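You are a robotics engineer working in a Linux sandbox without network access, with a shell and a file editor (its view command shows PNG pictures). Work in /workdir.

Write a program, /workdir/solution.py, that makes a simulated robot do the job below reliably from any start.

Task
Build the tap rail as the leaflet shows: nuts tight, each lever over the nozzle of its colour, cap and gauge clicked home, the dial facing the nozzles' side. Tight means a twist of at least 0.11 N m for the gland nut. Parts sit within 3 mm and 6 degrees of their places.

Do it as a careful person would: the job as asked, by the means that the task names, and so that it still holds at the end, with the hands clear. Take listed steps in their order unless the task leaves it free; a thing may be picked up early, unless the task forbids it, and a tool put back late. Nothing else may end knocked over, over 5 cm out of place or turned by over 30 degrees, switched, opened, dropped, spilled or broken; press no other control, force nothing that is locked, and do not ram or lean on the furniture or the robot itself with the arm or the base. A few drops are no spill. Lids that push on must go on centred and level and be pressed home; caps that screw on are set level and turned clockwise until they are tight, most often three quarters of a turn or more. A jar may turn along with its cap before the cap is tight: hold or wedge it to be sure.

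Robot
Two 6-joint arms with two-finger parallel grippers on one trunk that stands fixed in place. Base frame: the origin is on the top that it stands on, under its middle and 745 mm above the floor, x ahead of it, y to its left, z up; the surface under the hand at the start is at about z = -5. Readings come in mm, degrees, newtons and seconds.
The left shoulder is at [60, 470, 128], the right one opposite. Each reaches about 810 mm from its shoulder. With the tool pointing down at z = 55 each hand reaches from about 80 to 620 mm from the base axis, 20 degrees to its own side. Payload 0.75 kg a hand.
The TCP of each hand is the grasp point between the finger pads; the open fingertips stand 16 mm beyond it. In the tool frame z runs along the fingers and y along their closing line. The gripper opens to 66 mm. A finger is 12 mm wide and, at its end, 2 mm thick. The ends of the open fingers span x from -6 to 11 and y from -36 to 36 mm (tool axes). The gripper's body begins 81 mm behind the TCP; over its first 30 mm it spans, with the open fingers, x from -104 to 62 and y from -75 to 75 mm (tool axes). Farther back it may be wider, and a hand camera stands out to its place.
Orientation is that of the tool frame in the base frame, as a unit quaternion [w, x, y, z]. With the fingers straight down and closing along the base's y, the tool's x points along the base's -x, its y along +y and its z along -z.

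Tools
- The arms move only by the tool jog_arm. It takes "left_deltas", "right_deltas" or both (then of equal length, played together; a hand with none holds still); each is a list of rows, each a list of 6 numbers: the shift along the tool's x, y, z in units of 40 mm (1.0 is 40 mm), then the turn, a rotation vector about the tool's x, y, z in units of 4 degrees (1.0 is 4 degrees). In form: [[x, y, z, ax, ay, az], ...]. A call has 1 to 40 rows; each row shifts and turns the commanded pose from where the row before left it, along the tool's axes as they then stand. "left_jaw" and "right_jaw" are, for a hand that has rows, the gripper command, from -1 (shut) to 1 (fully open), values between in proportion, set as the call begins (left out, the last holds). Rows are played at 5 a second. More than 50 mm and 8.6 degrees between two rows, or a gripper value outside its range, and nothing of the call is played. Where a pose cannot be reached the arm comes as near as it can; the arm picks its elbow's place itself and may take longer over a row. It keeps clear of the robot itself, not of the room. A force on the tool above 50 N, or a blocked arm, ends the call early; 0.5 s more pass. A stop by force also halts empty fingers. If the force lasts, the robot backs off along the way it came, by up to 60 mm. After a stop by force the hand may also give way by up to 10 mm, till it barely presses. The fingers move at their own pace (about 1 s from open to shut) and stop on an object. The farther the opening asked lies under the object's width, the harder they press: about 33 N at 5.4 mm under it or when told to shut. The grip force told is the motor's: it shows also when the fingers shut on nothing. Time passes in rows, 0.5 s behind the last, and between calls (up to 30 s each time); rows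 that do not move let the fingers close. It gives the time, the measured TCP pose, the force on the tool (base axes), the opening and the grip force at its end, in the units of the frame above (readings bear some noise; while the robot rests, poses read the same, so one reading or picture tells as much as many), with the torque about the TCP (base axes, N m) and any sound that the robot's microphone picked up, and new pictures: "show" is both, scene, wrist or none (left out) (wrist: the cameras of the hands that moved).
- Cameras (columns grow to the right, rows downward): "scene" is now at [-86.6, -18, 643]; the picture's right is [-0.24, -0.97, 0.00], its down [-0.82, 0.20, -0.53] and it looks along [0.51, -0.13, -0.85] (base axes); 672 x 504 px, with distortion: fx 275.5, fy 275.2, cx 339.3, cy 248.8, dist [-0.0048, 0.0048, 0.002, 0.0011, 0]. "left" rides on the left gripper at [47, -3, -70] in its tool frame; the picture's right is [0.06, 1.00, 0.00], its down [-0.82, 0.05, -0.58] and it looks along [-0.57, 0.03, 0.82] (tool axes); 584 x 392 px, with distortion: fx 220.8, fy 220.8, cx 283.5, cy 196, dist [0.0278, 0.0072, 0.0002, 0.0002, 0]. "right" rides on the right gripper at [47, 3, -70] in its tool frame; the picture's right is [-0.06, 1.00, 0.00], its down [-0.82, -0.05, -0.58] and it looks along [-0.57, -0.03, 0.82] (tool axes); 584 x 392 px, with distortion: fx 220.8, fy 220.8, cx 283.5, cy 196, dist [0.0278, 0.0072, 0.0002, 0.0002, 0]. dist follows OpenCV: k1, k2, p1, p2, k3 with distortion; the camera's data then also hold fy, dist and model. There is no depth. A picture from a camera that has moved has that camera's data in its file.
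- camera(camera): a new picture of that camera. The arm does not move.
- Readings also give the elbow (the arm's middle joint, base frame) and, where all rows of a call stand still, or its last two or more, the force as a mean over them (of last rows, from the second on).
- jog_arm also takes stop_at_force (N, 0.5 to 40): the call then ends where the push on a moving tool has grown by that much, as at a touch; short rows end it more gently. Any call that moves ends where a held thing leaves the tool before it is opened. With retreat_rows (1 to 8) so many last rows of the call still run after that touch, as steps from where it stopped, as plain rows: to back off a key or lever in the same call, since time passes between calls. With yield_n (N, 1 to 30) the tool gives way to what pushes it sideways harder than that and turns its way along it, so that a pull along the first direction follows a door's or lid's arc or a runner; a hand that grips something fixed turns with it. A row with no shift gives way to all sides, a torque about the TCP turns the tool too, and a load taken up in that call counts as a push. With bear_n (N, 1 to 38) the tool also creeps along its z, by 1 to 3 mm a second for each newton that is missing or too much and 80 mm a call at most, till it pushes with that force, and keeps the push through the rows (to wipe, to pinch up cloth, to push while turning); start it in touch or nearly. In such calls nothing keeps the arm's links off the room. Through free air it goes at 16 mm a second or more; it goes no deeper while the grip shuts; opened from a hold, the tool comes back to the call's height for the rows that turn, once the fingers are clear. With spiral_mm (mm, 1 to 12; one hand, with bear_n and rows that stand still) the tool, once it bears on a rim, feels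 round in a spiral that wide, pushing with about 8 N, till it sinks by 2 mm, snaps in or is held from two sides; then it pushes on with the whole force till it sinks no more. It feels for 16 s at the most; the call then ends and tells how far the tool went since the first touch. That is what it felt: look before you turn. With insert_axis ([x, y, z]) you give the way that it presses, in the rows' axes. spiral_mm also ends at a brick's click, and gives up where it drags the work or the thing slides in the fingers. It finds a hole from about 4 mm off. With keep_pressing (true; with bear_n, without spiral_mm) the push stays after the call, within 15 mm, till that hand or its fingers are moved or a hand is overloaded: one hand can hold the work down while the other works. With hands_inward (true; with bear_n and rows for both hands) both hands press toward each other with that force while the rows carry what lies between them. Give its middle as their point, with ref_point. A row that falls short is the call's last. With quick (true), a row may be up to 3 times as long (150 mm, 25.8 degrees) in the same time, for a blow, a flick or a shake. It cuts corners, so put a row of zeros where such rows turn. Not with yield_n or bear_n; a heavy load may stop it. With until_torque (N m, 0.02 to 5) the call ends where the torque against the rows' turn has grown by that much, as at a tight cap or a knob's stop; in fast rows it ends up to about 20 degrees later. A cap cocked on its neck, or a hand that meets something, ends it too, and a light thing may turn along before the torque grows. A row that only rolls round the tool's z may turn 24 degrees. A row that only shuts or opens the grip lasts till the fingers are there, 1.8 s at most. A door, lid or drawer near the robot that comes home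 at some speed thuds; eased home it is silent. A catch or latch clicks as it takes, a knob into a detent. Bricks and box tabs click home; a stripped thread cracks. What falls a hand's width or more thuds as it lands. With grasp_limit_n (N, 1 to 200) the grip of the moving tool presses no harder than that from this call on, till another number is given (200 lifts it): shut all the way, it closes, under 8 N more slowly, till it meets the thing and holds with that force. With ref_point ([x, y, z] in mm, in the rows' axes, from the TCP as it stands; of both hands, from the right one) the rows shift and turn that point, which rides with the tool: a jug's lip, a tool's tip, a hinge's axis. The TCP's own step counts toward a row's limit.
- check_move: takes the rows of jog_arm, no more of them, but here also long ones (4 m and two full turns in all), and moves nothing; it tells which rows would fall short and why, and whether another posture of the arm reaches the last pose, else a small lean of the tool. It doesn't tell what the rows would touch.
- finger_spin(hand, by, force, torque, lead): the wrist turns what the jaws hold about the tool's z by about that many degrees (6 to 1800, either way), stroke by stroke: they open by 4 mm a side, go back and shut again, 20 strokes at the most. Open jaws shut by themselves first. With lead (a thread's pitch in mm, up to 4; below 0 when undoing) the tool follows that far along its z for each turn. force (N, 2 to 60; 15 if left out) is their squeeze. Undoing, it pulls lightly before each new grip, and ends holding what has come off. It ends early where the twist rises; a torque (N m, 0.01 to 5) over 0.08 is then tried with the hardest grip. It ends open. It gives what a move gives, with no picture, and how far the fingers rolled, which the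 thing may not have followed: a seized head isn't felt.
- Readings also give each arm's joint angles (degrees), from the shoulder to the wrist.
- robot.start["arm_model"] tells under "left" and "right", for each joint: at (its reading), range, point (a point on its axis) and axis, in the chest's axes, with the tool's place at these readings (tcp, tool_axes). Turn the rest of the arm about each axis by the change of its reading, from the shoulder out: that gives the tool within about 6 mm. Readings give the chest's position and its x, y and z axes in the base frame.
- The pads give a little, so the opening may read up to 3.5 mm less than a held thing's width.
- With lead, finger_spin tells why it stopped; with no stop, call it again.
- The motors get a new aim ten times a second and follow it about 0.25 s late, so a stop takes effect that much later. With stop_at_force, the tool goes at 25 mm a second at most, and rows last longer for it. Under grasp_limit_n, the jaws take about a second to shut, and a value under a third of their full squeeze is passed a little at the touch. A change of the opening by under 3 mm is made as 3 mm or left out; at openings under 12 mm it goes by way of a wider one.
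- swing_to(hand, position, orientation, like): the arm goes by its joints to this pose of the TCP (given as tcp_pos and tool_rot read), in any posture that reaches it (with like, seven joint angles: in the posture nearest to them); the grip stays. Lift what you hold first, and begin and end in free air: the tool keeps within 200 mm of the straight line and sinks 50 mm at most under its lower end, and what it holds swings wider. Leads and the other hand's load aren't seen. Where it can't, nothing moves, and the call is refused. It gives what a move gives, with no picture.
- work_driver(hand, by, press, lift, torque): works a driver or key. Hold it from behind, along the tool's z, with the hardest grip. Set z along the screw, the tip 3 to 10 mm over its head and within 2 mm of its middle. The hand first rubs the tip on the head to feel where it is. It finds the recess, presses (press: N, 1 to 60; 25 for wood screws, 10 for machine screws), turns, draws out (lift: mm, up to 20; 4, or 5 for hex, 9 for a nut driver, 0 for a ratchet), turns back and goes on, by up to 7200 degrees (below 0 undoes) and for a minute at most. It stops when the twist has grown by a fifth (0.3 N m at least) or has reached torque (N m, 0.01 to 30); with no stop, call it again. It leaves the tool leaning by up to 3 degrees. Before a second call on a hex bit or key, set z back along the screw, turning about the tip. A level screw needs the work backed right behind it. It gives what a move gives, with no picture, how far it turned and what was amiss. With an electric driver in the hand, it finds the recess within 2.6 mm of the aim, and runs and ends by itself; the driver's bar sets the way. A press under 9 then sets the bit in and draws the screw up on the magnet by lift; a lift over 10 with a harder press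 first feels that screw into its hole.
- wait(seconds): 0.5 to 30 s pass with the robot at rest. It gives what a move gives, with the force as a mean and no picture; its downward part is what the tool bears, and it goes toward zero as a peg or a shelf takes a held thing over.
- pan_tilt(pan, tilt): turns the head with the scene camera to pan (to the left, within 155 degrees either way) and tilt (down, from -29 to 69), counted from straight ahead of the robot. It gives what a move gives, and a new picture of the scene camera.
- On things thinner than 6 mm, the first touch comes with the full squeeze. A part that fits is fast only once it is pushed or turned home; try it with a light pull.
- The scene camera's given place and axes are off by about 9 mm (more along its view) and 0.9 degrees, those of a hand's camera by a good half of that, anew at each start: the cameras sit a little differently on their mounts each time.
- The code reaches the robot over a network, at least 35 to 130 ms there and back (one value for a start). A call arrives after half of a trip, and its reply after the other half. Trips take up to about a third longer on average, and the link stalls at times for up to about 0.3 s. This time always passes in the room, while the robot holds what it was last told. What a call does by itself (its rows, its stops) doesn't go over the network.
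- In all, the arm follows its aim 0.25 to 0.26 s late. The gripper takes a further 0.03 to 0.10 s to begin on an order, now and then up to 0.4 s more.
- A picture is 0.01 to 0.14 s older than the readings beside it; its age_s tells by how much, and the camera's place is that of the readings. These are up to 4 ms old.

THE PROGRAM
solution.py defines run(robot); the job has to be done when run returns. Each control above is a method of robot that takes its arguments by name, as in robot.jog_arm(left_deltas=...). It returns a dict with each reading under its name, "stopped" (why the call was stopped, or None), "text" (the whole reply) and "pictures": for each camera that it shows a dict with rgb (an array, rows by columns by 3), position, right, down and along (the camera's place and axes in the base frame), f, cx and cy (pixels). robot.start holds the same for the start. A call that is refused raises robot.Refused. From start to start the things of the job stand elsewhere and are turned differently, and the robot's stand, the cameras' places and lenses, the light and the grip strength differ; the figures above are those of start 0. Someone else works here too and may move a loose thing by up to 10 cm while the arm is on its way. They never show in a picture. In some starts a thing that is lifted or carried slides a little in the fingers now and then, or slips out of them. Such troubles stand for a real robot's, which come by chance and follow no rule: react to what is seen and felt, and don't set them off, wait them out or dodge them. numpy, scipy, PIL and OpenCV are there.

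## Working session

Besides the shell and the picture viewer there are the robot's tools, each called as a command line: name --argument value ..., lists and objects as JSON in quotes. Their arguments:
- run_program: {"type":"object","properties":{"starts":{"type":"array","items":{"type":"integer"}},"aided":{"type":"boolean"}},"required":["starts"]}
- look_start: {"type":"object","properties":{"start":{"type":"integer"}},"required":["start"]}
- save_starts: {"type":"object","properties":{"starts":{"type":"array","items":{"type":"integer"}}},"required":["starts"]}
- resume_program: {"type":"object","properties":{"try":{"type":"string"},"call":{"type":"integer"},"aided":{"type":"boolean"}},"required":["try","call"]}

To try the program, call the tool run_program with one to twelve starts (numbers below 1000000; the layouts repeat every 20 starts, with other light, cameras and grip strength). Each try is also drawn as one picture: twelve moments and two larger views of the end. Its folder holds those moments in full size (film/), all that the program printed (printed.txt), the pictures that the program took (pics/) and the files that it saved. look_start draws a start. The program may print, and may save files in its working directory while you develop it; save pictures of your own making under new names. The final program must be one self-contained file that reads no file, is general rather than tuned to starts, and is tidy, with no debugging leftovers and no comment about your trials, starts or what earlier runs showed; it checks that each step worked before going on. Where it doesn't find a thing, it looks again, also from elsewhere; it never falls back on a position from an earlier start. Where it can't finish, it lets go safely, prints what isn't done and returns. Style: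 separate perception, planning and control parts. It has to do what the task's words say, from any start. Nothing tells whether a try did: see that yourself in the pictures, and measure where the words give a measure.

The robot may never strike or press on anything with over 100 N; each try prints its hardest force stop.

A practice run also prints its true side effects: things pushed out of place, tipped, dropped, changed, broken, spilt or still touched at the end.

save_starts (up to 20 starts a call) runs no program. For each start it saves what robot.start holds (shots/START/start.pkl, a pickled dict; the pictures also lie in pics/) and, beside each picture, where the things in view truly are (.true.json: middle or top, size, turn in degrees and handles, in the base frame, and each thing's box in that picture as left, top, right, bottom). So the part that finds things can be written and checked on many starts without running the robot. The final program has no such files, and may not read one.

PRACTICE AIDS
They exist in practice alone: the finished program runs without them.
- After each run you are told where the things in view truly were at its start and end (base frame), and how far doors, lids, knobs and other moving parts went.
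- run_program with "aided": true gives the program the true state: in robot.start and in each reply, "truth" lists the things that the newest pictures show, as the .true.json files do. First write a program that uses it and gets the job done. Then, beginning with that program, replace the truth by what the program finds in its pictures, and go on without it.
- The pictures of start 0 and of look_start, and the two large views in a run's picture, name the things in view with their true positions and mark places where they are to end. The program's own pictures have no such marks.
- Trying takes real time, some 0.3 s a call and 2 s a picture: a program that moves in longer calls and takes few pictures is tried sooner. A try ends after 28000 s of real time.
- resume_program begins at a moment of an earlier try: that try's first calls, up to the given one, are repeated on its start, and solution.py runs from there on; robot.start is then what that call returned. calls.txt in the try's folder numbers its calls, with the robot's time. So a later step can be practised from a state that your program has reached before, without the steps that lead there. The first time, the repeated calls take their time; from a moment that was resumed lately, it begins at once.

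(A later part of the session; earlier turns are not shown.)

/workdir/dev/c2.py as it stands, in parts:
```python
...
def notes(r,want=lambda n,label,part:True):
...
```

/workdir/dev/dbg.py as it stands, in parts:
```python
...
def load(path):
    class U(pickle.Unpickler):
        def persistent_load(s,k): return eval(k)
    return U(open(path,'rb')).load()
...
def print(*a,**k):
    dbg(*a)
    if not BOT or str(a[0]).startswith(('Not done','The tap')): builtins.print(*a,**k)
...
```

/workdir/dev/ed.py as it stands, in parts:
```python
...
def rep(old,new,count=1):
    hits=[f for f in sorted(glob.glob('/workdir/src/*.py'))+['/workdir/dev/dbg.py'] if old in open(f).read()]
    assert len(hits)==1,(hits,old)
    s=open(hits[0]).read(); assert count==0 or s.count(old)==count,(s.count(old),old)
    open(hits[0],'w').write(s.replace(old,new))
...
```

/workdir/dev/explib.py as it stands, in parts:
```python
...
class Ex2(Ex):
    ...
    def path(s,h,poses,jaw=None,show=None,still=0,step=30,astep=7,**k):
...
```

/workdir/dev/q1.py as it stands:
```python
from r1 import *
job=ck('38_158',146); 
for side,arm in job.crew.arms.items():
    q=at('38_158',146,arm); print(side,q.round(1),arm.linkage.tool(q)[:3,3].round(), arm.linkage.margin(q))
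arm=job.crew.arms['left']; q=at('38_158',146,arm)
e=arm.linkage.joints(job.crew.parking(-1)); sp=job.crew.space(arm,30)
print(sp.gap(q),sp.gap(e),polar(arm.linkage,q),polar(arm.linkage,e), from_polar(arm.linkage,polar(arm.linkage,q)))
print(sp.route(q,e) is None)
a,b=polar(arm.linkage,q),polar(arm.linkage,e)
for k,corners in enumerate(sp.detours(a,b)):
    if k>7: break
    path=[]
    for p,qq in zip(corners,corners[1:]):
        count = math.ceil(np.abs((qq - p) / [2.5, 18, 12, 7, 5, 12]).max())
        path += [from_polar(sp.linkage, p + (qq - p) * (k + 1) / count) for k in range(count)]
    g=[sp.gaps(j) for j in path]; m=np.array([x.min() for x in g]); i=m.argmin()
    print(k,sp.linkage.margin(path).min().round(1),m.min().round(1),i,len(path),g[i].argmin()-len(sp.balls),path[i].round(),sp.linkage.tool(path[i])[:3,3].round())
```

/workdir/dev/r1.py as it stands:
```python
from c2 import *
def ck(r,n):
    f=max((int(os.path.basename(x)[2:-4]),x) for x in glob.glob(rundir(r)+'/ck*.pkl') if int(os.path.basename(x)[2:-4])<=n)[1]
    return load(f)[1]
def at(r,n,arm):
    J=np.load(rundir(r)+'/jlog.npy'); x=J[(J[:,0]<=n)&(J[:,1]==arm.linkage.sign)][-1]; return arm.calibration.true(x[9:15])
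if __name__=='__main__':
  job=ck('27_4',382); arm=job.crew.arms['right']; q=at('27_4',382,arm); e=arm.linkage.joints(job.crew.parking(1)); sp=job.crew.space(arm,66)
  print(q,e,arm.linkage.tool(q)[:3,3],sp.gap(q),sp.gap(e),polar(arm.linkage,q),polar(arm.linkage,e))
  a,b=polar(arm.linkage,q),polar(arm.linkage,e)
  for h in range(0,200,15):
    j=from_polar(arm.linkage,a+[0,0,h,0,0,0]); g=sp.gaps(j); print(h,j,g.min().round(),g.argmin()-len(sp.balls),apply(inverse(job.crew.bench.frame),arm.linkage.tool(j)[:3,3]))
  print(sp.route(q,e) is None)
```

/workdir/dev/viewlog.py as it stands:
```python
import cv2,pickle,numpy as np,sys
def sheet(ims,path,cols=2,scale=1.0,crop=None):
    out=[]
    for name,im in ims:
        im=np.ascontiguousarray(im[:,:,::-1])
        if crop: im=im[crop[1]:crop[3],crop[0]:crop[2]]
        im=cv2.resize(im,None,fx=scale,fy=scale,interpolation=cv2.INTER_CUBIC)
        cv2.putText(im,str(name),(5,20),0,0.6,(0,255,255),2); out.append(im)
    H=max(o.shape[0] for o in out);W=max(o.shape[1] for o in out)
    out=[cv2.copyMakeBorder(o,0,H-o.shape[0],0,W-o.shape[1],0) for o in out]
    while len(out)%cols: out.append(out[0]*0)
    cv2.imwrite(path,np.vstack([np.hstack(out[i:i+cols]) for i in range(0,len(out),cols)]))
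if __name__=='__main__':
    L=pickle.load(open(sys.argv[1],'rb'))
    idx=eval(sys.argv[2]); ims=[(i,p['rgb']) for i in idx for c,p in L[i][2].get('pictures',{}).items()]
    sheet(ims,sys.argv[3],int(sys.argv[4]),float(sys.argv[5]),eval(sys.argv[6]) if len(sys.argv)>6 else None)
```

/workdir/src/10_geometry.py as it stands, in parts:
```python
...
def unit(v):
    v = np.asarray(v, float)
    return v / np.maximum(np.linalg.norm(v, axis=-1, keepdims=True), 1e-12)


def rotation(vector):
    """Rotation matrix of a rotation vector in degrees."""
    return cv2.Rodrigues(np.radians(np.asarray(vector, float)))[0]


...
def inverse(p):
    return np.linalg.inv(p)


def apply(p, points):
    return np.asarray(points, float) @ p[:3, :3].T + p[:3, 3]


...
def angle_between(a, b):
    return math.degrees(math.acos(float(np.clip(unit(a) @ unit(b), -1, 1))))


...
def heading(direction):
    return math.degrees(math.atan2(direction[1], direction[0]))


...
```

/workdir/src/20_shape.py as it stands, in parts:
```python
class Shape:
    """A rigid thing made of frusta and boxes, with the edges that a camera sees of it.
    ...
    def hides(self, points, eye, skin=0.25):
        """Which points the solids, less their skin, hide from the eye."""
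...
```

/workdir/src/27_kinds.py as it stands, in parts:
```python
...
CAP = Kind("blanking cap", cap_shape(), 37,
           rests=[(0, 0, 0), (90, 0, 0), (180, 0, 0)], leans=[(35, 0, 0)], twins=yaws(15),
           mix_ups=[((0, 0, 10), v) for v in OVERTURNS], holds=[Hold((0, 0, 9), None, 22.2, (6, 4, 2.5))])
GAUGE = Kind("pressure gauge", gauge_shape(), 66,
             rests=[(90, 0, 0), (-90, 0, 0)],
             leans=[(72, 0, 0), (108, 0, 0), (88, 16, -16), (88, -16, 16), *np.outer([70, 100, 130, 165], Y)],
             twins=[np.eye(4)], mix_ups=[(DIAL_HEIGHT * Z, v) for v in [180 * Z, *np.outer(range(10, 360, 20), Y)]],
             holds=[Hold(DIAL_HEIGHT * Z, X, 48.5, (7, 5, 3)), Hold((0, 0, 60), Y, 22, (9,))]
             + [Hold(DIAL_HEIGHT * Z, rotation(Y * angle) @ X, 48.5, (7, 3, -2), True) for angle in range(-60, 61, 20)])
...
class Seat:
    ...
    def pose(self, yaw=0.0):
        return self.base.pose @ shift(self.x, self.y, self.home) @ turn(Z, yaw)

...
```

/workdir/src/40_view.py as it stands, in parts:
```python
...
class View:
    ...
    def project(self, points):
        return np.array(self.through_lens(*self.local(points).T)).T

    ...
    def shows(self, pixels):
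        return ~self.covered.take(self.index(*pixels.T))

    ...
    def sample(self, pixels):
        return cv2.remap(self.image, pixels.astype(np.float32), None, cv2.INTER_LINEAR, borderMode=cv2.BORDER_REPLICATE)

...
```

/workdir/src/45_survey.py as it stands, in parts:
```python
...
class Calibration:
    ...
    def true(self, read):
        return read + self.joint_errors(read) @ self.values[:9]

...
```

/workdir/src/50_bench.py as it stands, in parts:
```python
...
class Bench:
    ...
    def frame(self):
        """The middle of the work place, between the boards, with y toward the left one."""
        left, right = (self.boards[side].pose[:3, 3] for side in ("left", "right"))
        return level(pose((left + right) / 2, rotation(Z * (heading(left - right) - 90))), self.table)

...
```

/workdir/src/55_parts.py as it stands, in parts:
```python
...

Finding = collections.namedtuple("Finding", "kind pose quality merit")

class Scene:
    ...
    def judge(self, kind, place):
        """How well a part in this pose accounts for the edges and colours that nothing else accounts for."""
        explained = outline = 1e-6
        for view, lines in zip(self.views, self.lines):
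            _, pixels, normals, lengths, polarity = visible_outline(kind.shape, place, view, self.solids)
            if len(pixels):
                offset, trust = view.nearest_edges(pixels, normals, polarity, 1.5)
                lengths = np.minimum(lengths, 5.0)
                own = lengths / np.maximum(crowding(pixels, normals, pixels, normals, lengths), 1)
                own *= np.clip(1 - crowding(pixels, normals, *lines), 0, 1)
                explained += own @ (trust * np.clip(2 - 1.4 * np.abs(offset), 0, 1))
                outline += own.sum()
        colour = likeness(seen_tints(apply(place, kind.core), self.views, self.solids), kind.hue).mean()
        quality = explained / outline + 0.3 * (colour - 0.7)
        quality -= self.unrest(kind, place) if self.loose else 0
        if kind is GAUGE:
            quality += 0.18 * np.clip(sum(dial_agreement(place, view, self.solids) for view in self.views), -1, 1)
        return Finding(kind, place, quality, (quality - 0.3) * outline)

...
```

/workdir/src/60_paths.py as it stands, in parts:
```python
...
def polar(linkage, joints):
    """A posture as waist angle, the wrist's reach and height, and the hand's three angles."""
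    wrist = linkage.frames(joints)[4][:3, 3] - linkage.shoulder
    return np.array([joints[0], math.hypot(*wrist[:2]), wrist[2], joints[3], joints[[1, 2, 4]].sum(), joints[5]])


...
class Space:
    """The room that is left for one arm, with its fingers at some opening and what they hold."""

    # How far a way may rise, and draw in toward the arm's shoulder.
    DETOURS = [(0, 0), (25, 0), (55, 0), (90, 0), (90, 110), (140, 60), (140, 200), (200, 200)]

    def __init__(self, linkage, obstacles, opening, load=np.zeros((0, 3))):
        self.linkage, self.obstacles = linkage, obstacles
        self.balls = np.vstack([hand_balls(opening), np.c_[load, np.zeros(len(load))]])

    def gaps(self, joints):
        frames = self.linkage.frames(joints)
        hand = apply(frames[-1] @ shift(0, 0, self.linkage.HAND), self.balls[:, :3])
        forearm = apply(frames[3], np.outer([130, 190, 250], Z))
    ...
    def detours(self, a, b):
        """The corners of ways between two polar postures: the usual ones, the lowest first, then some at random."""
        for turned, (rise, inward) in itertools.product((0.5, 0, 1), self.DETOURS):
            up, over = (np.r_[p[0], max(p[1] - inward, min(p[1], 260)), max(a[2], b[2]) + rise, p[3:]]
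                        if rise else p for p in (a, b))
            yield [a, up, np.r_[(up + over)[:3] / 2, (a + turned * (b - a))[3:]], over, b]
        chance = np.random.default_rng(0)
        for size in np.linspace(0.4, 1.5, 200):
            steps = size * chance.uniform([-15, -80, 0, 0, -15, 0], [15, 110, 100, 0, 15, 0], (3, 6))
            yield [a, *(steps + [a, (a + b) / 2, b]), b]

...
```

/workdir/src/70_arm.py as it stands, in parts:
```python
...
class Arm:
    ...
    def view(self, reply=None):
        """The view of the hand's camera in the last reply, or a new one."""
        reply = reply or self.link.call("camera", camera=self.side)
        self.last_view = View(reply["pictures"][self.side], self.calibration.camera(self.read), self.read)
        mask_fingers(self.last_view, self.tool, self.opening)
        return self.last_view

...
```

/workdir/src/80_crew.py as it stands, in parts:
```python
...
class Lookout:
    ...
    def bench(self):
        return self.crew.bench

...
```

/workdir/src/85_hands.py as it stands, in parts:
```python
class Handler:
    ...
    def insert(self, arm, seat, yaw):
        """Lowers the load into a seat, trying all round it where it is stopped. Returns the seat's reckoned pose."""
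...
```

```bash
cd /workdir && for d in runs/03[2358]_start*; do grep -m1 "found blanking cap" $d/log.txt | sed "s/^/$(basename $d) /" | awk '{print $1,$7,$(NF-6),$(NF-5),$(NF-1),$NF}'; done | column -c 200; cat dev/dbg.py | cut -c1-220
```

```text
import pickle, time, os, traceback
np.set_printoptions(suppress=True,linewidth=200,precision=1)
class LogBot:
    def __init__(s,robot):
        s._r=robot; s.start=robot.start; s.Refused=robot.Refused; s.n=0; s.last=robot.start; s.truth=robot.start.get('truth',[]); s.pics={}; s.notes=[]; s.t0=time.time()
    def __getattr__(s,name):
        if name.startswith('__'): raise AttributeError(name)
        f=getattr(s._r,name)
        def g(**k):
            s.n+=1; r=f(**k); s.last=r
            if r.get('pictures'): s.truth=r.get('truth',[]); watch(s.truth)
            if r.get('t',0)>LIMIT and s.t0<time.time(): dbg('TIMEOUT'); s.t0+=1e5; raise SystemExit
            x=[l for l in r['text'].split('\n') if l.strip() and not l.startswith(('t:','left_','right_','chest','head','truth','left joints','right joints'))]
            if x and name!='camera': dbg('  !',name,' | '.join(x)[:300])
            return r
        return g
def dump(o,path):
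    named={id(v):k for k,v in globals().items() if (isinstance(v,type) and v.__module__ in(Shape.__module__,Fit.__module__)) or type(v).__name__ in('Shape','Kind')}
    named.update({id(v):f'LEVERS[{i}]' for i,v in enumerate(LEVERS)}); named[id(BOT)]='BOT'
    class P(pickle.Pickler):
        def persistent_id(s,x): return named.get(id(x))
    with open(path,'wb') as f: P(f,4).dump(o)
def load(path):
    class U(pickle.Unpickler):
        def persistent_load(s,k): return eval(k)
    return U(open(path,'rb')).load()
def fmt(x):
    if isinstance(x,(float,np.floating)): return f'{x:.2f}'
    if isinstance(x,np.ndarray) and x.ndim==1: return '['+' '.join(f'{v:.1f}' for v in x)+']'
    if isinstance(x,(list,tuple)): return '('+' '.join(map(fmt,x))+')'
    return str(x)
BOT=None
def dbg(*a):
    if BOT:
        with open('log.txt','a') as f: f.write(str(BOT.n)+' '+' '.join(map(fmt,a))+mem()+'\n')
PEAK=[0]
def mem():
    if p>PEAK[0]+10: PEAK[0]=p; return f' MEM peak {p} now {c}'
    return ''
import builtins
def print(*a,**k):
    dbg(*a)
    if not BOT or str(a[0]).startswith(('Not done','The tap')): builtins.print(*a,**k)
def keep(view):
    k=id(view.rgb)
    if k not in BOT.pics: BOT.pics[k]=(view.rgb,dict(rgb=cv2.imencode('.webp',view.rgb,[cv2.IMWRITE_WEBP_QUALITY,101])[1],f=view.focal[0],fy=view.focal[1],cx=view.centre[0],cy=view.centre[1],dist=view.distortion,covered=
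    return k,view.pose
def truth_near(p,name):
    ts=[t for t in BOT.truth if name.split()[0] in t['name']]
    if not ts: return ''
    t=min(ts,key=lambda t:distance(t['centre'],p)); return f"T{fmt(np.array(t['centre'])-p)} yaw{t['yaw']:.0f} tilt{t['tilt']}"
def dbg_part(label,part,view,found):
    old=part.grasp if label=='in hand' else part.pose
    BOT.notes.append((BOT.n,label,part.shape,keep(view),found.pose,old,copy.copy(part)))
    w=found.pose if label!='in hand' else [a for a in JOB.crew.arms.values() if a.load is part][0].tool@found.pose
    dbg(label,part.kind.name,'q',found.quality,round(found.merit),difference(found.pose,old) if label!='found' else found.pose[:3,3],f'yaw{heading(w[:3,0]):.0f} tilt{angle_between(w[:3,2],Z):.0f}',truth_near(apply(w,part
def dbg_fit(label,shape,view,found,old):
    BOT.notes.append((BOT.n,label,shape,keep(view),found.pose,old,None)); d=difference(found.pose,old)
    if found.support<.7 or np.abs(d).max()>2: dbg(label,'s',found.support,round(found.length),d)
def dbg_arm(label,arm):
    dbg(label,'err',difference(arm.tool,arm.linkage.tool(arm.goal)),'F',arm.force,'T',arm.twist,'w',arm.opening,'roll',round(arm.joints[5]))
def dbg_step(arm,target,wanted):
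    dbg('   low',f'{wanted:.0f}',difference(arm.tool@arm.load.grasp,target)[:3],f'Fz {arm.force[2]:.0f}')
def dbg_move(part,m):
    t=lambda T:round(angle_between((T@m.tool)[:3,2],-Z))
    dbg('MOVE',part.kind.name,part.middle,m.side,'hold',m.hold.point,'tilts',t(part.pose),t(m.target),'open',m.opening,'to',m.target[:3,3],'seat' if m.seat else 'table','cost',m.cost,f'cpu {time.process_time():.0f}')
def dbg_setback():
    dbg('SETBACK',' < '.join(f'{f.name}' for f in traceback.extract_tb(__import__('sys').exc_info()[2])[::-1]))
def flush():
    if BOT.notes: dump((BOT.notes,{k:v[1] for k,v in BOT.pics.items()}),f'notes{BOT.n:04d}.pkl'); BOT.notes=[]; BOT.pics={}
def dbg_checkpoint(job,label,checking):
    if checking: return
    for a in job.crew.arms.values():
        if a.last_view is not None: a.last_view=copy.copy(a.last_view); a.last_view.edge_maps={}; a.last_view.image=a.last_view.rgb=None
    flush(); dump((BOT.n,job),f'ck{BOT.n}.pkl'); dbg('=====',label,f'real {time.time()-BOT.t0:.0f} cpu {time.process_time():.0f} sim {BOT.last.get("t")}')
    if STOP and STOP in label: raise SystemExit
def verdict():
    r=BOT.pan_tilt(pan=0,tilt=60); T=r.get('truth') or []
    rail=[t for t in T if t['name']=='tap rail']
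    if not rail: return
    R=pose(rail[0]['centre'][:2]+[rail[0]['foot_top_z'][0]],rotation(Z*rail[0]['yaw']))
    for t in T:
        if 'rail' not in t['name']: print('END',t['name'],fmt(apply(inverse(R),t['centre'])),'yaw',wrap(t['yaw']-rail[0]['yaw']),'tilt',t['tilt'])
RESUME=None; STOP=None; LIMIT=2800; SEEN={}; JLOG=[]
def watch(T):
    held=[a.load.kind.name.split()[0] for a in JOB.crew.arms.values() if a.load is not None]
    for t in T:
        k=t['name'].split()[0]
        if k in('taper','gland') or 'leaflet' in t['name']: continue
        key=t['name']+(str(t['centre'][1]>0) if 'board' in t['name'] else ''); s=SEEN.get(key)
        if k in held: SEEN.pop(key,None); continue
        if s is None: SEEN[key]=dict(t); continue
        if distance(s['centre'],t['centre'])>1.8 or abs(wrap(s['yaw']-t['yaw']))>1.5 or abs(s['tilt']-t['tilt'])>2:
            dbg('CHANGED',t['name'],np.array(s['centre']),s['yaw'],s['tilt'],'->',np.array(t['centre']),t['yaw'],t['tilt']); s.update(t)
_play=Arm._play
def _play2(s,rows,*a,**k):
    r=_play(s,rows,*a,**k); JLOG.append(np.r_[BOT.n,s.linkage.sign,len(rows),s.aim,s.read,s.way,s.joints-s.goal,s.trim,s.force,s.push[2]]); return r
Arm._play=_play2
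real_run=run
class Job(Job):
    def __init__(s,robot):
        global JOB; JOB=s; super().__init__(robot)
def run(robot):
    global BOT,JOB
    BOT=LogBot(robot)
    try:
        if RESUME:
            BOT.n,JOB=load(RESUME); JOB.crew.link.reading=robot.start; JOB.build(); JOB.finish()
        else: real_run(BOT)
    except SystemExit: pass
    finally:
        flush(); np.save('jlog.npy',np.array(JLOG)); verdict(); dbg('total',f'real {time.time()-BOT.t0:.0f} cpu {time.process_time():.0f}')
SPY=None
def _play3(s,rows,*a,**k):
    r=_play2(s,rows,*a,**k)
    if SPY and any(f.name in SPY[0] for f in traceback.extract_stack()):
        T=BOT._r.camera(camera=s.side).get('truth',[])
        dbg('SPY',traceback.extract_stack()[-2].name,len(rows),'tips',apply(s.tool,FINGERTIP*Z),'ax',np.degrees(s.tool[:2,2]),'roll',round(s.joints[5]),'F',s.force,[(np.array(t['centre']),round(t['yaw']),t['tilt']) for t
    return r
Arm._play=_play3bash: column: command not found
```

```bash
cd /workdir/dev && cat c2.py nv.py | cut -c1-220; cat ed.py
```

```text
import sys,pickle,json,time,glob,os
sys.path.insert(0,'/workdir/dev')
for _f in sorted(glob.glob('/workdir/src/*.py')): exec(compile(open(_f).read(),_f,'exec'))
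exec(compile(open('/workdir/dev/dbg.py').read(),'/workdir/dev/dbg.py','exec'))
from viewlog import sheet
np.set_printoptions(suppress=True,linewidth=200,precision=2)
def toolpose(r,h):
    q=r[h+'_tool_rot']; return pose(r[h+'_tcp_pos'],Rotation.from_quat([*q[1:],q[0]]).as_matrix())
def overlay(shape,view,T,scale=3,pad=15,size=None,clutter=None,gamma=.7):
    e=match_edges(shape,T,view,2,clutter); uv=e.pixels
    if len(uv)==0: uv=view.project(T[:3,3])[None].clip(0,view.size-1)
    lo=np.maximum(uv.min(0)-pad,0).astype(int);hi=(uv.max(0)+pad).astype(int)
    if size:
        c=(lo+hi)//2; r=max(hi-lo)//2+1; lo=np.maximum(c-r,0);hi=lo+2*r; scale=size/(2*r)
    im=(255*(view.rgb[lo[1]:hi[1],lo[0]:hi[0]]/255.)**gamma).astype(np.uint8)
    im=cv2.resize(im,None,fx=scale,fy=scale,interpolation=cv2.INTER_CUBIC)
    for p,o,t in zip((uv-lo+.5)*scale-.5,e.offset,e.trust):
        cv2.circle(im,(int(p[0]*16),int(p[1]*16)),18,(0,255,0) if abs(o)<.7 and t>.4 else (255,0,255),-1,cv2.LINE_AA,4)
    return im
def dark_mask(view):
    g=cv2.GaussianBlur(view.rgb.max(2).astype(np.float32),(0,0),1.5)
    m=(g<40).astype(np.uint8); m[:135]=0; m[:, 235:335]=0
    m=cv2.morphologyEx(m,cv2.MORPH_OPEN,np.ones((9,9),np.uint8))
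    n,l=cv2.connectedComponents(m); keep=set(l[-1][l[-1]>0])|set(l[200:,0][l[200:,0]>0])|set(l[200:,-1][l[200:,-1]>0])
    return cv2.dilate(np.isin(l,list(keep)).astype(np.uint8),np.ones((7,7),np.uint8))>0
def geofit(make,g,free,obs,reaches=(4,3,3,2,2,2,1.5,1.5),sig=2.,quiet=False):
    """obs: list of dict(view,T,anchor,prior)"""
    g=dict(g); g0=dict(g)
    for reach in reaches:
        sh=make(g); H=np.zeros((len(free),)*2); b=np.zeros(len(free)); sh2=[make({**g,k:g[k]+.01}) for k in free]
        for o in obs:
            v=o['view']; f=fit(sh,[v],o['T'],o['prior'],(reach,reach),anchor=o['anchor']); T=o['T']=f.pose; o['s']=f.support
            e=match_edges(sh,T,v,reach); eye=apply(inverse(T),v.eye); P0=sh.outline(eye)[0]; w0=visible_outline(sh,T,v)[0]
            if len(w0)==0: continue
            idx=np.argmin(((apply(T,P0)[None]-w0[:,None])**2).sum(2),1)
            G=np.stack([(((s2.outline(eye)[0]-P0)[idx]@T[:3,:3].T)/.01*e.jacobian[:,:3]).sum(1) for s2 in sh2],1); J=e.jacobian
            w=e.trust*e.length/8/((.3*reach)**2+e.offset**2)
            A=J.T@(w[:,None]*J)+o['prior'];B=J.T@(w[:,None]*G)
            H+=G.T@(w[:,None]*G)-B.T@np.linalg.solve(A,B); b+=G.T@(w*e.offset)-B.T@np.linalg.solve(A,J.T@(w*e.offset)-o['prior']@difference(T,o['anchor']))
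        H+=np.eye(len(free))/sig**2; b-=np.array([g[k]-g0[k] for k in free])/sig**2
        for k,x in zip(free,np.linalg.solve(H,b)): g[k]+=1.3*x
    sd=np.sqrt(np.diag(np.linalg.inv(H)))
    if not quiet: print(' '.join(f'{k}={g[k]:.2f}({s:.1f})' for k,s in zip(free,sd)),'support',np.round([o['s'] for o in obs],2))
    return g
def plot(series,title='',size=(300,260),xr=None,yr=None):
    """series: (x,y,colour(s),style) style 'o','x','-'"""
    W,H=size; im=np.full((H,W,3),255,np.uint8); xs=np.concatenate([np.ravel(s[0]) for s in series]); ys=np.concatenate([np.ravel(s[1]) for s in series])
    x0,x1=xr or (xs.min(),xs.max()+1e-6); y0,y1=yr or (ys.min(),ys.max()+1e-6); P=lambda x,y:(int(35+(x-x0)/(x1-x0)*(W-45)),int(H-20-(y-y0)/(y1-y0)*(H-45)))
    for lo,hi,ax in((x0,x1,0),(y0,y1,1)):
        st=10**np.floor(np.log10((hi-lo)/2.5)); st*=[k for k in(1,2,5,10) if (hi-lo)/st/k<8][0]
        for t in np.arange(np.ceil(lo/st)*st,hi,st):
            a,b=(P(t,y0),P(t,y1)) if ax==0 else (P(x0,t),P(x1,t)); cv2.line(im,a,b,(215,)*3); cv2.putText(im,f'{round(t,3):g}',(a[0]-8,H-5) if ax==0 else (0,a[1]+4),0,.36,(0,0,0))
    for x,y,c,st in series:
        p=[P(a,b) for a,b in zip(x,y)]; cs=c if np.ndim(c)==2 else [c]*len(p)
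        if st=='-': cv2.polylines(im,[np.array(p)],False,c,1,cv2.LINE_AA)
        else:
            for q,k in zip(p,cs): k=tuple(int(u) for u in k); cv2.circle(im,q,3,k,-1) if st=='o' else cv2.drawMarker(im,q,k,cv2.MARKER_TILTED_CROSS,7,1)
    cv2.putText(im,title,(40,14),0,.45,(0,0,0)); return ('',im)

def rundir(r):
    a,b=str(r).split('_'); return f'/workdir/runs/{int(a):03d}_start{b}'
Note=collections.namedtuple('Note','run n label shape view pose old part')
def notes(r,want=lambda n,label,part:True):
    for f in sorted(glob.glob(rundir(r)+'/notes*.pkl')):
        N,P=load(f); V={}
        for n,label,shape,(k,vp),T,old,part in N:
            if not want(n,label,part): continue
            if k not in V:
                p=dict(P[k]); p['rgb']=cv2.imdecode(p['rgb'],1); V[k]=View(p,vp); V[k].covered=np.unpackbits(p['covered']).reshape(V[k].covered.shape)>0; V[k].closing_line=p.get('cl',np.zeros(4)); V[k].half_gap=p.get('hg
            yield Note(r,n,label,shape,V[k].seen_from(vp),T,old,part)
from c2 import *
# nv.py run 'expr on n,label,name' [size cols pad]
a=sys.argv; size=eval(a[3]) if len(a)>3 else 330; cols=int(a[4]) if len(a)>4 else 4; pad=int(a[5]) if len(a)>5 else 15
ims=[]
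for r in a[1].split(','):
  for N in notes(r,lambda n,label,part:eval(a[2],dict(n=n,label=label,name=part.kind.name if part else ''))):
    ims.append((f'{N.n} {N.label}',overlay(N.shape,N.view,N.pose,size=size,pad=pad) if size>5 else overlay(N.shape,N.view,N.pose,scale=size,pad=1000)))
sheet(ims[:24],'/workdir/v.png',min(cols,len(ims)))
import glob
def rep(old,new,count=1):
    hits=[f for f in sorted(glob.glob('/workdir/src/*.py'))+['/workdir/dev/dbg.py'] if old in open(f).read()]
    assert len(hits)==1,(hits,old)
    s=open(hits[0]).read(); assert count==0 or s.count(old)==count,(s.count(old),old)
    open(hits[0],'w').write(s.replace(old,new))
def redef(head,new):
    """replace a whole def/class that starts with head (with its indentation)"""
    hits=[f for f in sorted(glob.glob('/workdir/src/*.py')) if '\n'+head in open(f).read()]
    assert len(hits)==1,(hits,head)
    L=open(hits[0]).read().split('\n'); ii=[i for i,l in enumerate(L) if l.startswith(head)]; assert len(ii)==1,(ii,head)
    i=ii[0]; ind=len(head)-len(head.lstrip()); j=i+1; last=i
    while j<len(L) and (not L[j].strip() or len(L[j])-len(L[j].lstrip())>ind):
        if L[j].strip(): last=j
        j+=1
    if new.strip(): L[i:last+1]=new.strip('\n').split('\n')
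    else: L[i:j]=[] if j<len(L) else ['']
    open(hits[0],'w').write('\n'.join(L).rstrip('\n')+'\n')
```

```bash
cd /workdir && ls shots | sort -n | tr '\n' ' '; python - <<'E'
import json,glob,collections
c=collections.Counter()
for f in glob.glob('shots/*/pics/*scene*.true.json'):
    T=json.load(open(f)); T=T if isinstance(T,list) else T.get('things',T)
    for t in T:
        c[(t['name'].split()[-1],round(t.get('tilt',0)/10)*10)]+=1
print(sorted(c.items()))
E
for d in runs/03[2358]_start*; do grep -m1 "found blanking cap" $d/log.txt | awk '{printf "%s ", $NF}'; done
```

```text
0 1 2 3 4 5 6 7 8 9 10 11 12 13 14 15 16 17 18 19 [(('board', 0), 40), (('cap', 0), 19), (('cap', 90), 1), (('gauge', 80), 2), (('gauge', 90), 17), (('gauge', 100), 1), (('leaflet', 0), 20), (('lever', 0), 48), (('lever', 20), 9), (('lever', 90), 3), (('nut', 0), 42), (('nut', 20), 7), (('nut', 30), 11), (('plug', 0), 48), (('plug', 60), 1), (('plug', 90), 11), (('rail', 0), 20)]
tilt0 tilt0 tilt0 tilt0 tilt0 tilt0 tilt0 tilt0 tilt0 tilt0 tilt0 tilt0 tilt0 tilt0 tilt0 tilt0 tilt90 tilt0 tilt0 tilt0 tilt0 tilt0 tilt0 tilt0 tilt0 tilt0 tilt0 tilt0 
```

```bash
cd /workdir/dev && python nv.py 38_124 'name=="blanking cap" and n in (668,686,695,697,698,703,704,705)' 260 4 25
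```

```text
(no output)
```

View /workdir/v.png

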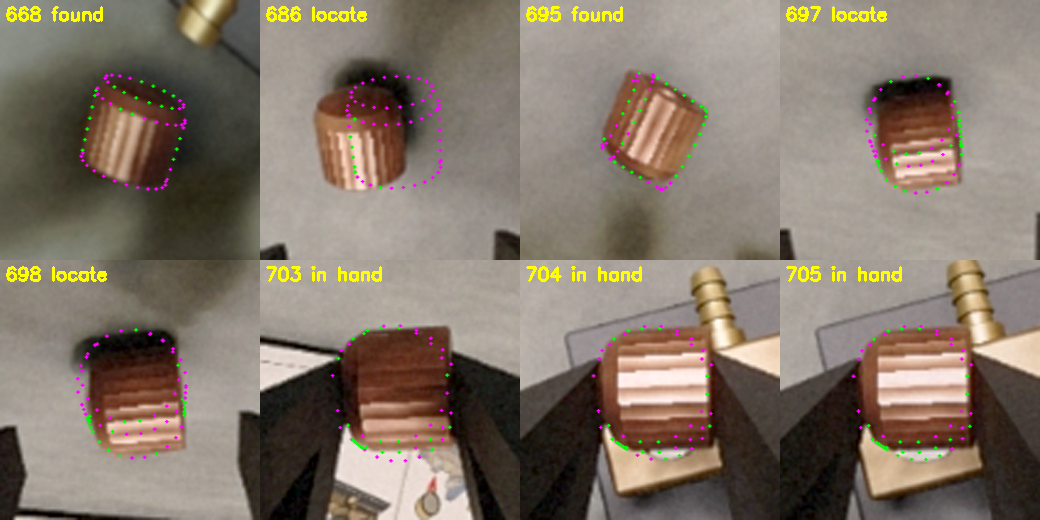

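```bash
cd /workdir/dev && grep -n "def sample" -A8 ../src/40_view.py && grep -n "def project" -A10 ../src/40_view.py && grep -n "def shows" -A8 ../src/40_view.py && cat > q2.py <<'E'
from c2 import *
def flute_agreement(place, view, clutter):
    angles = np.radians(heading(apply(inverse(place), view.eye)) + np.arange(-45, 46, 5))
    points = apply(place, [(11.1 * math.cos(a), 11.1 * math.sin(a), z) for z in range(3, 14) for a in angles])
    pixels = view.project(points)
    if not view.shows(pixels).all() or clutter.hides(points, view.eye, skin=1.5).any():
        return np.nan
    light = view.sample(pixels.reshape(-1, len(angles), 2))[..., 1]
    along, across = (np.abs(np.diff(light, axis=axis)).mean() for axis in (0, 1))
    return (across - along) / (across + along + 2)
R=collections.defaultdict(list)
for d in sorted(glob.glob('/workdir/runs/03[2-8]_start*')):
    r=os.path.basename(d).replace('start','')
    for N in notes(r,lambda n,l,p:p is not None and p.kind.name=='blanking cap'):
        a=flute_agreement(N.pose,N.view,Shape())
        m=apply(N.pose,10*Z); w=pose(m,rotation(90*unit(N.view.eye-m)))@pose(-m)@N.pose
        b=flute_agreement(w,N.view,Shape()); ang=angle_between(N.pose[:3,2],N.view.eye-m)
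        R[N.label,int(min(ang,180-ang)//30)].append((a,b))
        if a<0.05: print(r,N.n,N.label,round(ang),round(a,2),round(b,2))
for k,v in sorted(R.items()):
    v=np.array(v); print(k,len(v),np.isnan(v[:,0]).sum(),np.nanpercentile(v[:,0],[5,50,95]),np.nanpercentile(v[:,1],[5,50,95]))
E
timeout 550 python q2.py 2>&1 | tail -70
```

```text
83:    def sample(self, pixels):
84-        return cv2.remap(self.image, pixels.astype(np.float32), None, cv2.INTER_LINEAR, borderMode=cv2.BORDER_REPLICATE)
85-
86-    def tints(self, pixels):
87-        """The colours at these pixels against the table's grey, as complex numbers whose angle is the hue."""
88-        columns, rows = np.rint(pixels).astype(int).T
89-        red, green, blue = np.log(self.image[rows, columns] / self.grey + 12).T
90-        return red - green + 1j * (green - blue)
91-
62:    def project(self, points):
63-        return np.array(self.through_lens(*self.local(points).T)).T
64-
65-    def on_plane(self, pixels, z):
66-        """Where the rays through these pixels meet the level plane at height z."""
67-        lens = np.array([[self.focal[0], 0, self.centre[0]], [0, self.focal[1], self.centre[1]], Z])
68-        flat = cv2.undistortPoints(np.array(pixels, float).reshape(-1, 1, 2), lens, self.distortion)
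69-        rays = np.c_[flat.reshape(-1, 2), np.ones(len(flat))] @ self.pose[:3, :3].T
70-        return self.eye + rays * ((z - self.eye[2]) / np.minimum(rays[:, 2], -1e-3))[:, None]
71-
72-    def index(self, columns, rows):
77:    def shows(self, pixels):
78-        return ~self.covered.take(self.index(*pixels.T))
79-
80-    def between_fingers(self, points):
81-        return np.abs(self.local(points) @ self.closing_line[:3] + self.closing_line[3]) < self.half_gap
82-
83-    def sample(self, pixels):
84-        return cv2.remap(self.image, pixels.astype(np.float32), None, cv2.INTER_LINEAR, borderMode=cv2.BORDER_REPLICATE)
85-
032_72 1292 inspect 14 0.03 0.22
032_72 1443 locate 14 -0.23 0.01
032_72 1460 inspect 15 -0.31 -0.0
032_72 1462 locate 14 0.01 0.17
032_72 1480 locate 16 0.05 0.05
032_72 1501 inspect 14 -0.0 0.01
032_72 1521 inspect 13 -0.0 -0.22
032_72 1542 locate 15 0.03 0.2
032_72 1561 locate 15 0.01 0.26
032_72 1581 inspect 15 -0.06 0.34
032_72 1602 inspect 14 -0.01 0.27
032_72 1623 inspect 15 -0.07 0.18
032_72 1625 locate 21 0.03 0.11
032_72 1680 inspect 13 0.0 -0.26
032_72 1719 inspect 14 0.02 -0.13
032_72 1755 inspect 13 0.05 -0.13
032_72 1774 inspect 13 0.04 -0.12
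032_72 1792 inspect 15 0.03 0.29
032_72 1794 locate 16 0.01 0.31
032_72 1813 inspect 15 0.03 0.28
032_73 552 locate 13 0.01 0.22
032_85 546 inspect 11 0.04 0.33
033_106 551 inspect 13 0.04 0.15
033_116 513 locate 15 -0.03 0.03
033_116 528 inspect 13 -0.14 0.04
033_119 499 locate 19 -0.04 0.19
033_119 539 inspect 14 -0.0 0.18
035_101 551 inspect 15 0.03 0.24
035_102 482 locate 18 0.02 -0.04
035_103 504 in hand 118 0.03 0.4
035_103 544 inspect 52 0.02 0.02
035_103 547 inspect 31 -0.02 0.07
035_103 598 locate 27 -0.09 -0.1
035_103 602 locate 15 -0.1 0.02
035_110 552 locate 14 -0.04 0.16
035_110 567 inspect 13 0.01 0.17
035_117 487 locate 24 -0.01 0.04
035_117 488 locate 30 0.01 -0.06
036_123 614 in hand 115 0.03 0.4
036_123 625 locate 30 0.03 -0.08
036_123 626 locate 27 -0.01 -0.09
036_124 554 locate 12 -0.16 -0.03
036_124 569 inspect 13 -0.0 0.05
036_131 1119 inspect 16 -0.01 0.2
036_131 1137 inspect 14 -0.06 0.24
036_134 741 locate 18 -0.02 -0.01
036_134 767 inspect 17 0.04 0.06
037_123 734 locate 11 -0.03 0.32
037_124 695 found 11 0.04 0.01
037_124 696 locate 18 -0.16 -0.04
037_124 697 locate 23 0.03 0.08
037_145 679 inspect 14 -0.06 -0.28
037_158 1920 inspect 14 -0.02 0.07
038_124 695 found 82 -0.42 0.45
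038_140 794 inspect 19 -0.01 -0.17
038_140 797 locate 14 0.0 0.04
038_140 811 inspect 13 -0.1 0.1
038_150 631 inspect 16 0.03 0.07
038_153 548 locate 13 -0.09 0.29
038_153 559 inspect 12 -0.18 0.27
('found', 0) 46 0 [0.05 0.19 0.37] [-0.14  0.12  0.31]
('found', 2) 11 0 [-0.13  0.51  0.68] [-0.53 -0.32  0.23]
('in hand', 0) 107 83 [0.22 0.35 0.5 ] [nan nan nan]
('in hand', 1) 47 37 [0.2  0.3  0.36] [nan nan nan]
('in hand', 2) 11 9 [0.03 0.03 0.03] [0.38 0.4  0.42]
('inspect', 0) 172 0 [-0.22  0.14  0.39] [-0.22 -0.02  0.31]
('inspect', 1) 18 0 [0.01 0.14 0.32] [-0.22 -0.08  0.13]
('locate', 0) 297 0 [-0.09  0.18  0.4 ] [-0.18  0.09  0.33]
('locate', 1) 15 0 [0.04 0.33 0.68] [-0.23 -0.11  0.08]
('locate', 2) 24 0 [0.2  0.47 0.66] [-0.5  -0.24  0.  ]
```

```bash
cd /workdir/dev && cat > e1.py <<'E'
from ed import *
rep('''Finding = collections.namedtuple("Finding"''','''def flute_mismatch(place, view, clutter):
    """How much the streaks on the cap's fluted side would run around it, not along it, from 0 to 1."""
    eye = apply(inverse(place), view.eye)
    angles = np.radians(heading(eye) + np.arange(-45, 46, 5))
    points = apply(place, [(11.1 * math.cos(a), 11.1 * math.sin(a), z) for z in range(3, 14) for a in angles])
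    pixels, side_on = view.project(points), 50 < angle_between(eye, Z) < 130
    if not side_on or not view.shows(pixels).all() or clutter.hides(points, view.eye, skin=1.5).any():
        return 0.0
    light = view.sample(pixels.reshape(-1, len(angles), 2))[..., 1]
    along, around = (np.abs(np.diff(light, axis=axis)).mean() for axis in (0, 1))
    return max(along - around, 0) / (along + around + 2)


Finding = collections.namedtuple("Finding"''')
rep('''        if kind is GAUGE:
            quality += 0.18''','''        if kind is CAP:
            quality -= 0.4 * np.mean([flute_mismatch(place, view, self.solids) for view in self.views])
        if kind is GAUGE:
            quality += 0.18''')
rep('''    # How far a way may rise, and draw in toward the arm's shoulder.
    DETOURS = [(0, 0), (25, 0), (55, 0), (90, 0), (90, 110), (140, 60), (140, 200), (200, 200)]
''','''    # How far a way may rise, how far it may draw in toward the arm's shoulder, and how near to it.
    DETOURS = [(0, 0, 0), (25, 0, 0), (55, 0, 0), (90, 0, 0), (90, 110, 260), (140, 60, 260), (140, 200, 260),
               (200, 200, 260), (240, 400, 160)]
''')
rep('''        for turned, (rise, inward) in itertools.product((0.5, 0, 1), self.DETOURS):
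            up, over = (np.r_[p[0], max(p[1] - inward, min(p[1], 260)),''','''        for turned, (rise, inward, nearest) in itertools.product((0.5, 0, 1), self.DETOURS):
            up, over = (np.r_[p[0], max(p[1] - inward, min(p[1], nearest)),''')
E
PYTHONPATH=. python3 e1.py; sed -i 's/if k>7: break/if k>8: break/' q1.py; python q1.py | sed -n '4p;13p'
```

```text
True
8 0.0 -10.5 61 123 -2 [ 84. -31.  93.  -7. 120. -13.] [ 96. 621. 359.]
```

```bash
cd /workdir/dev && sed -i 's/(240, 400, 160)\]/(240, 400, 140)]/' ../src/60_paths.py; python q1.py | sed -n '4p;13p'; python - <<'E'
import sys; sys.path.insert(0,'/workdir/dev')
from r1 import *
job=ck('38_158',146); print(job.crew.bench.frame[:3,3],heading(job.crew.bench.frame[:3,0]))
arm=job.crew.arms['left']
for n in range(130,140): q=at('38_158',n,arm); print(n,polar(arm.linkage,q).round())
E
```

```text
True
8 0.0 7.6 61 123 -2 [ 84. -35.  95.  -7. 120. -13.] [ 95. 606. 359.]
[271.48   1.78  -4.16] -7.974072245758321
130 [-78. 476. 187.  -0. 165. -40.]
131 [-65. 402. 165. -34. 159. -57.]
132 [  2. 250. 274.   0. 180. -94.]
133 [ 28. 187. 273.   0. 180.  -0.]
134 [ 14. 178. 268.   0. 192.   0.]
135 [ 42. 129. 274.   0. 180.   1.]
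136 [ 42. 129. 274.   0. 180.   1.]
137 [109. 199. 196.   0. 195. -38.]
138 [ 104.  217.  197.    0.  195. -118.]
139 [133. 342.  72.  -9. 225.  -8.]
```

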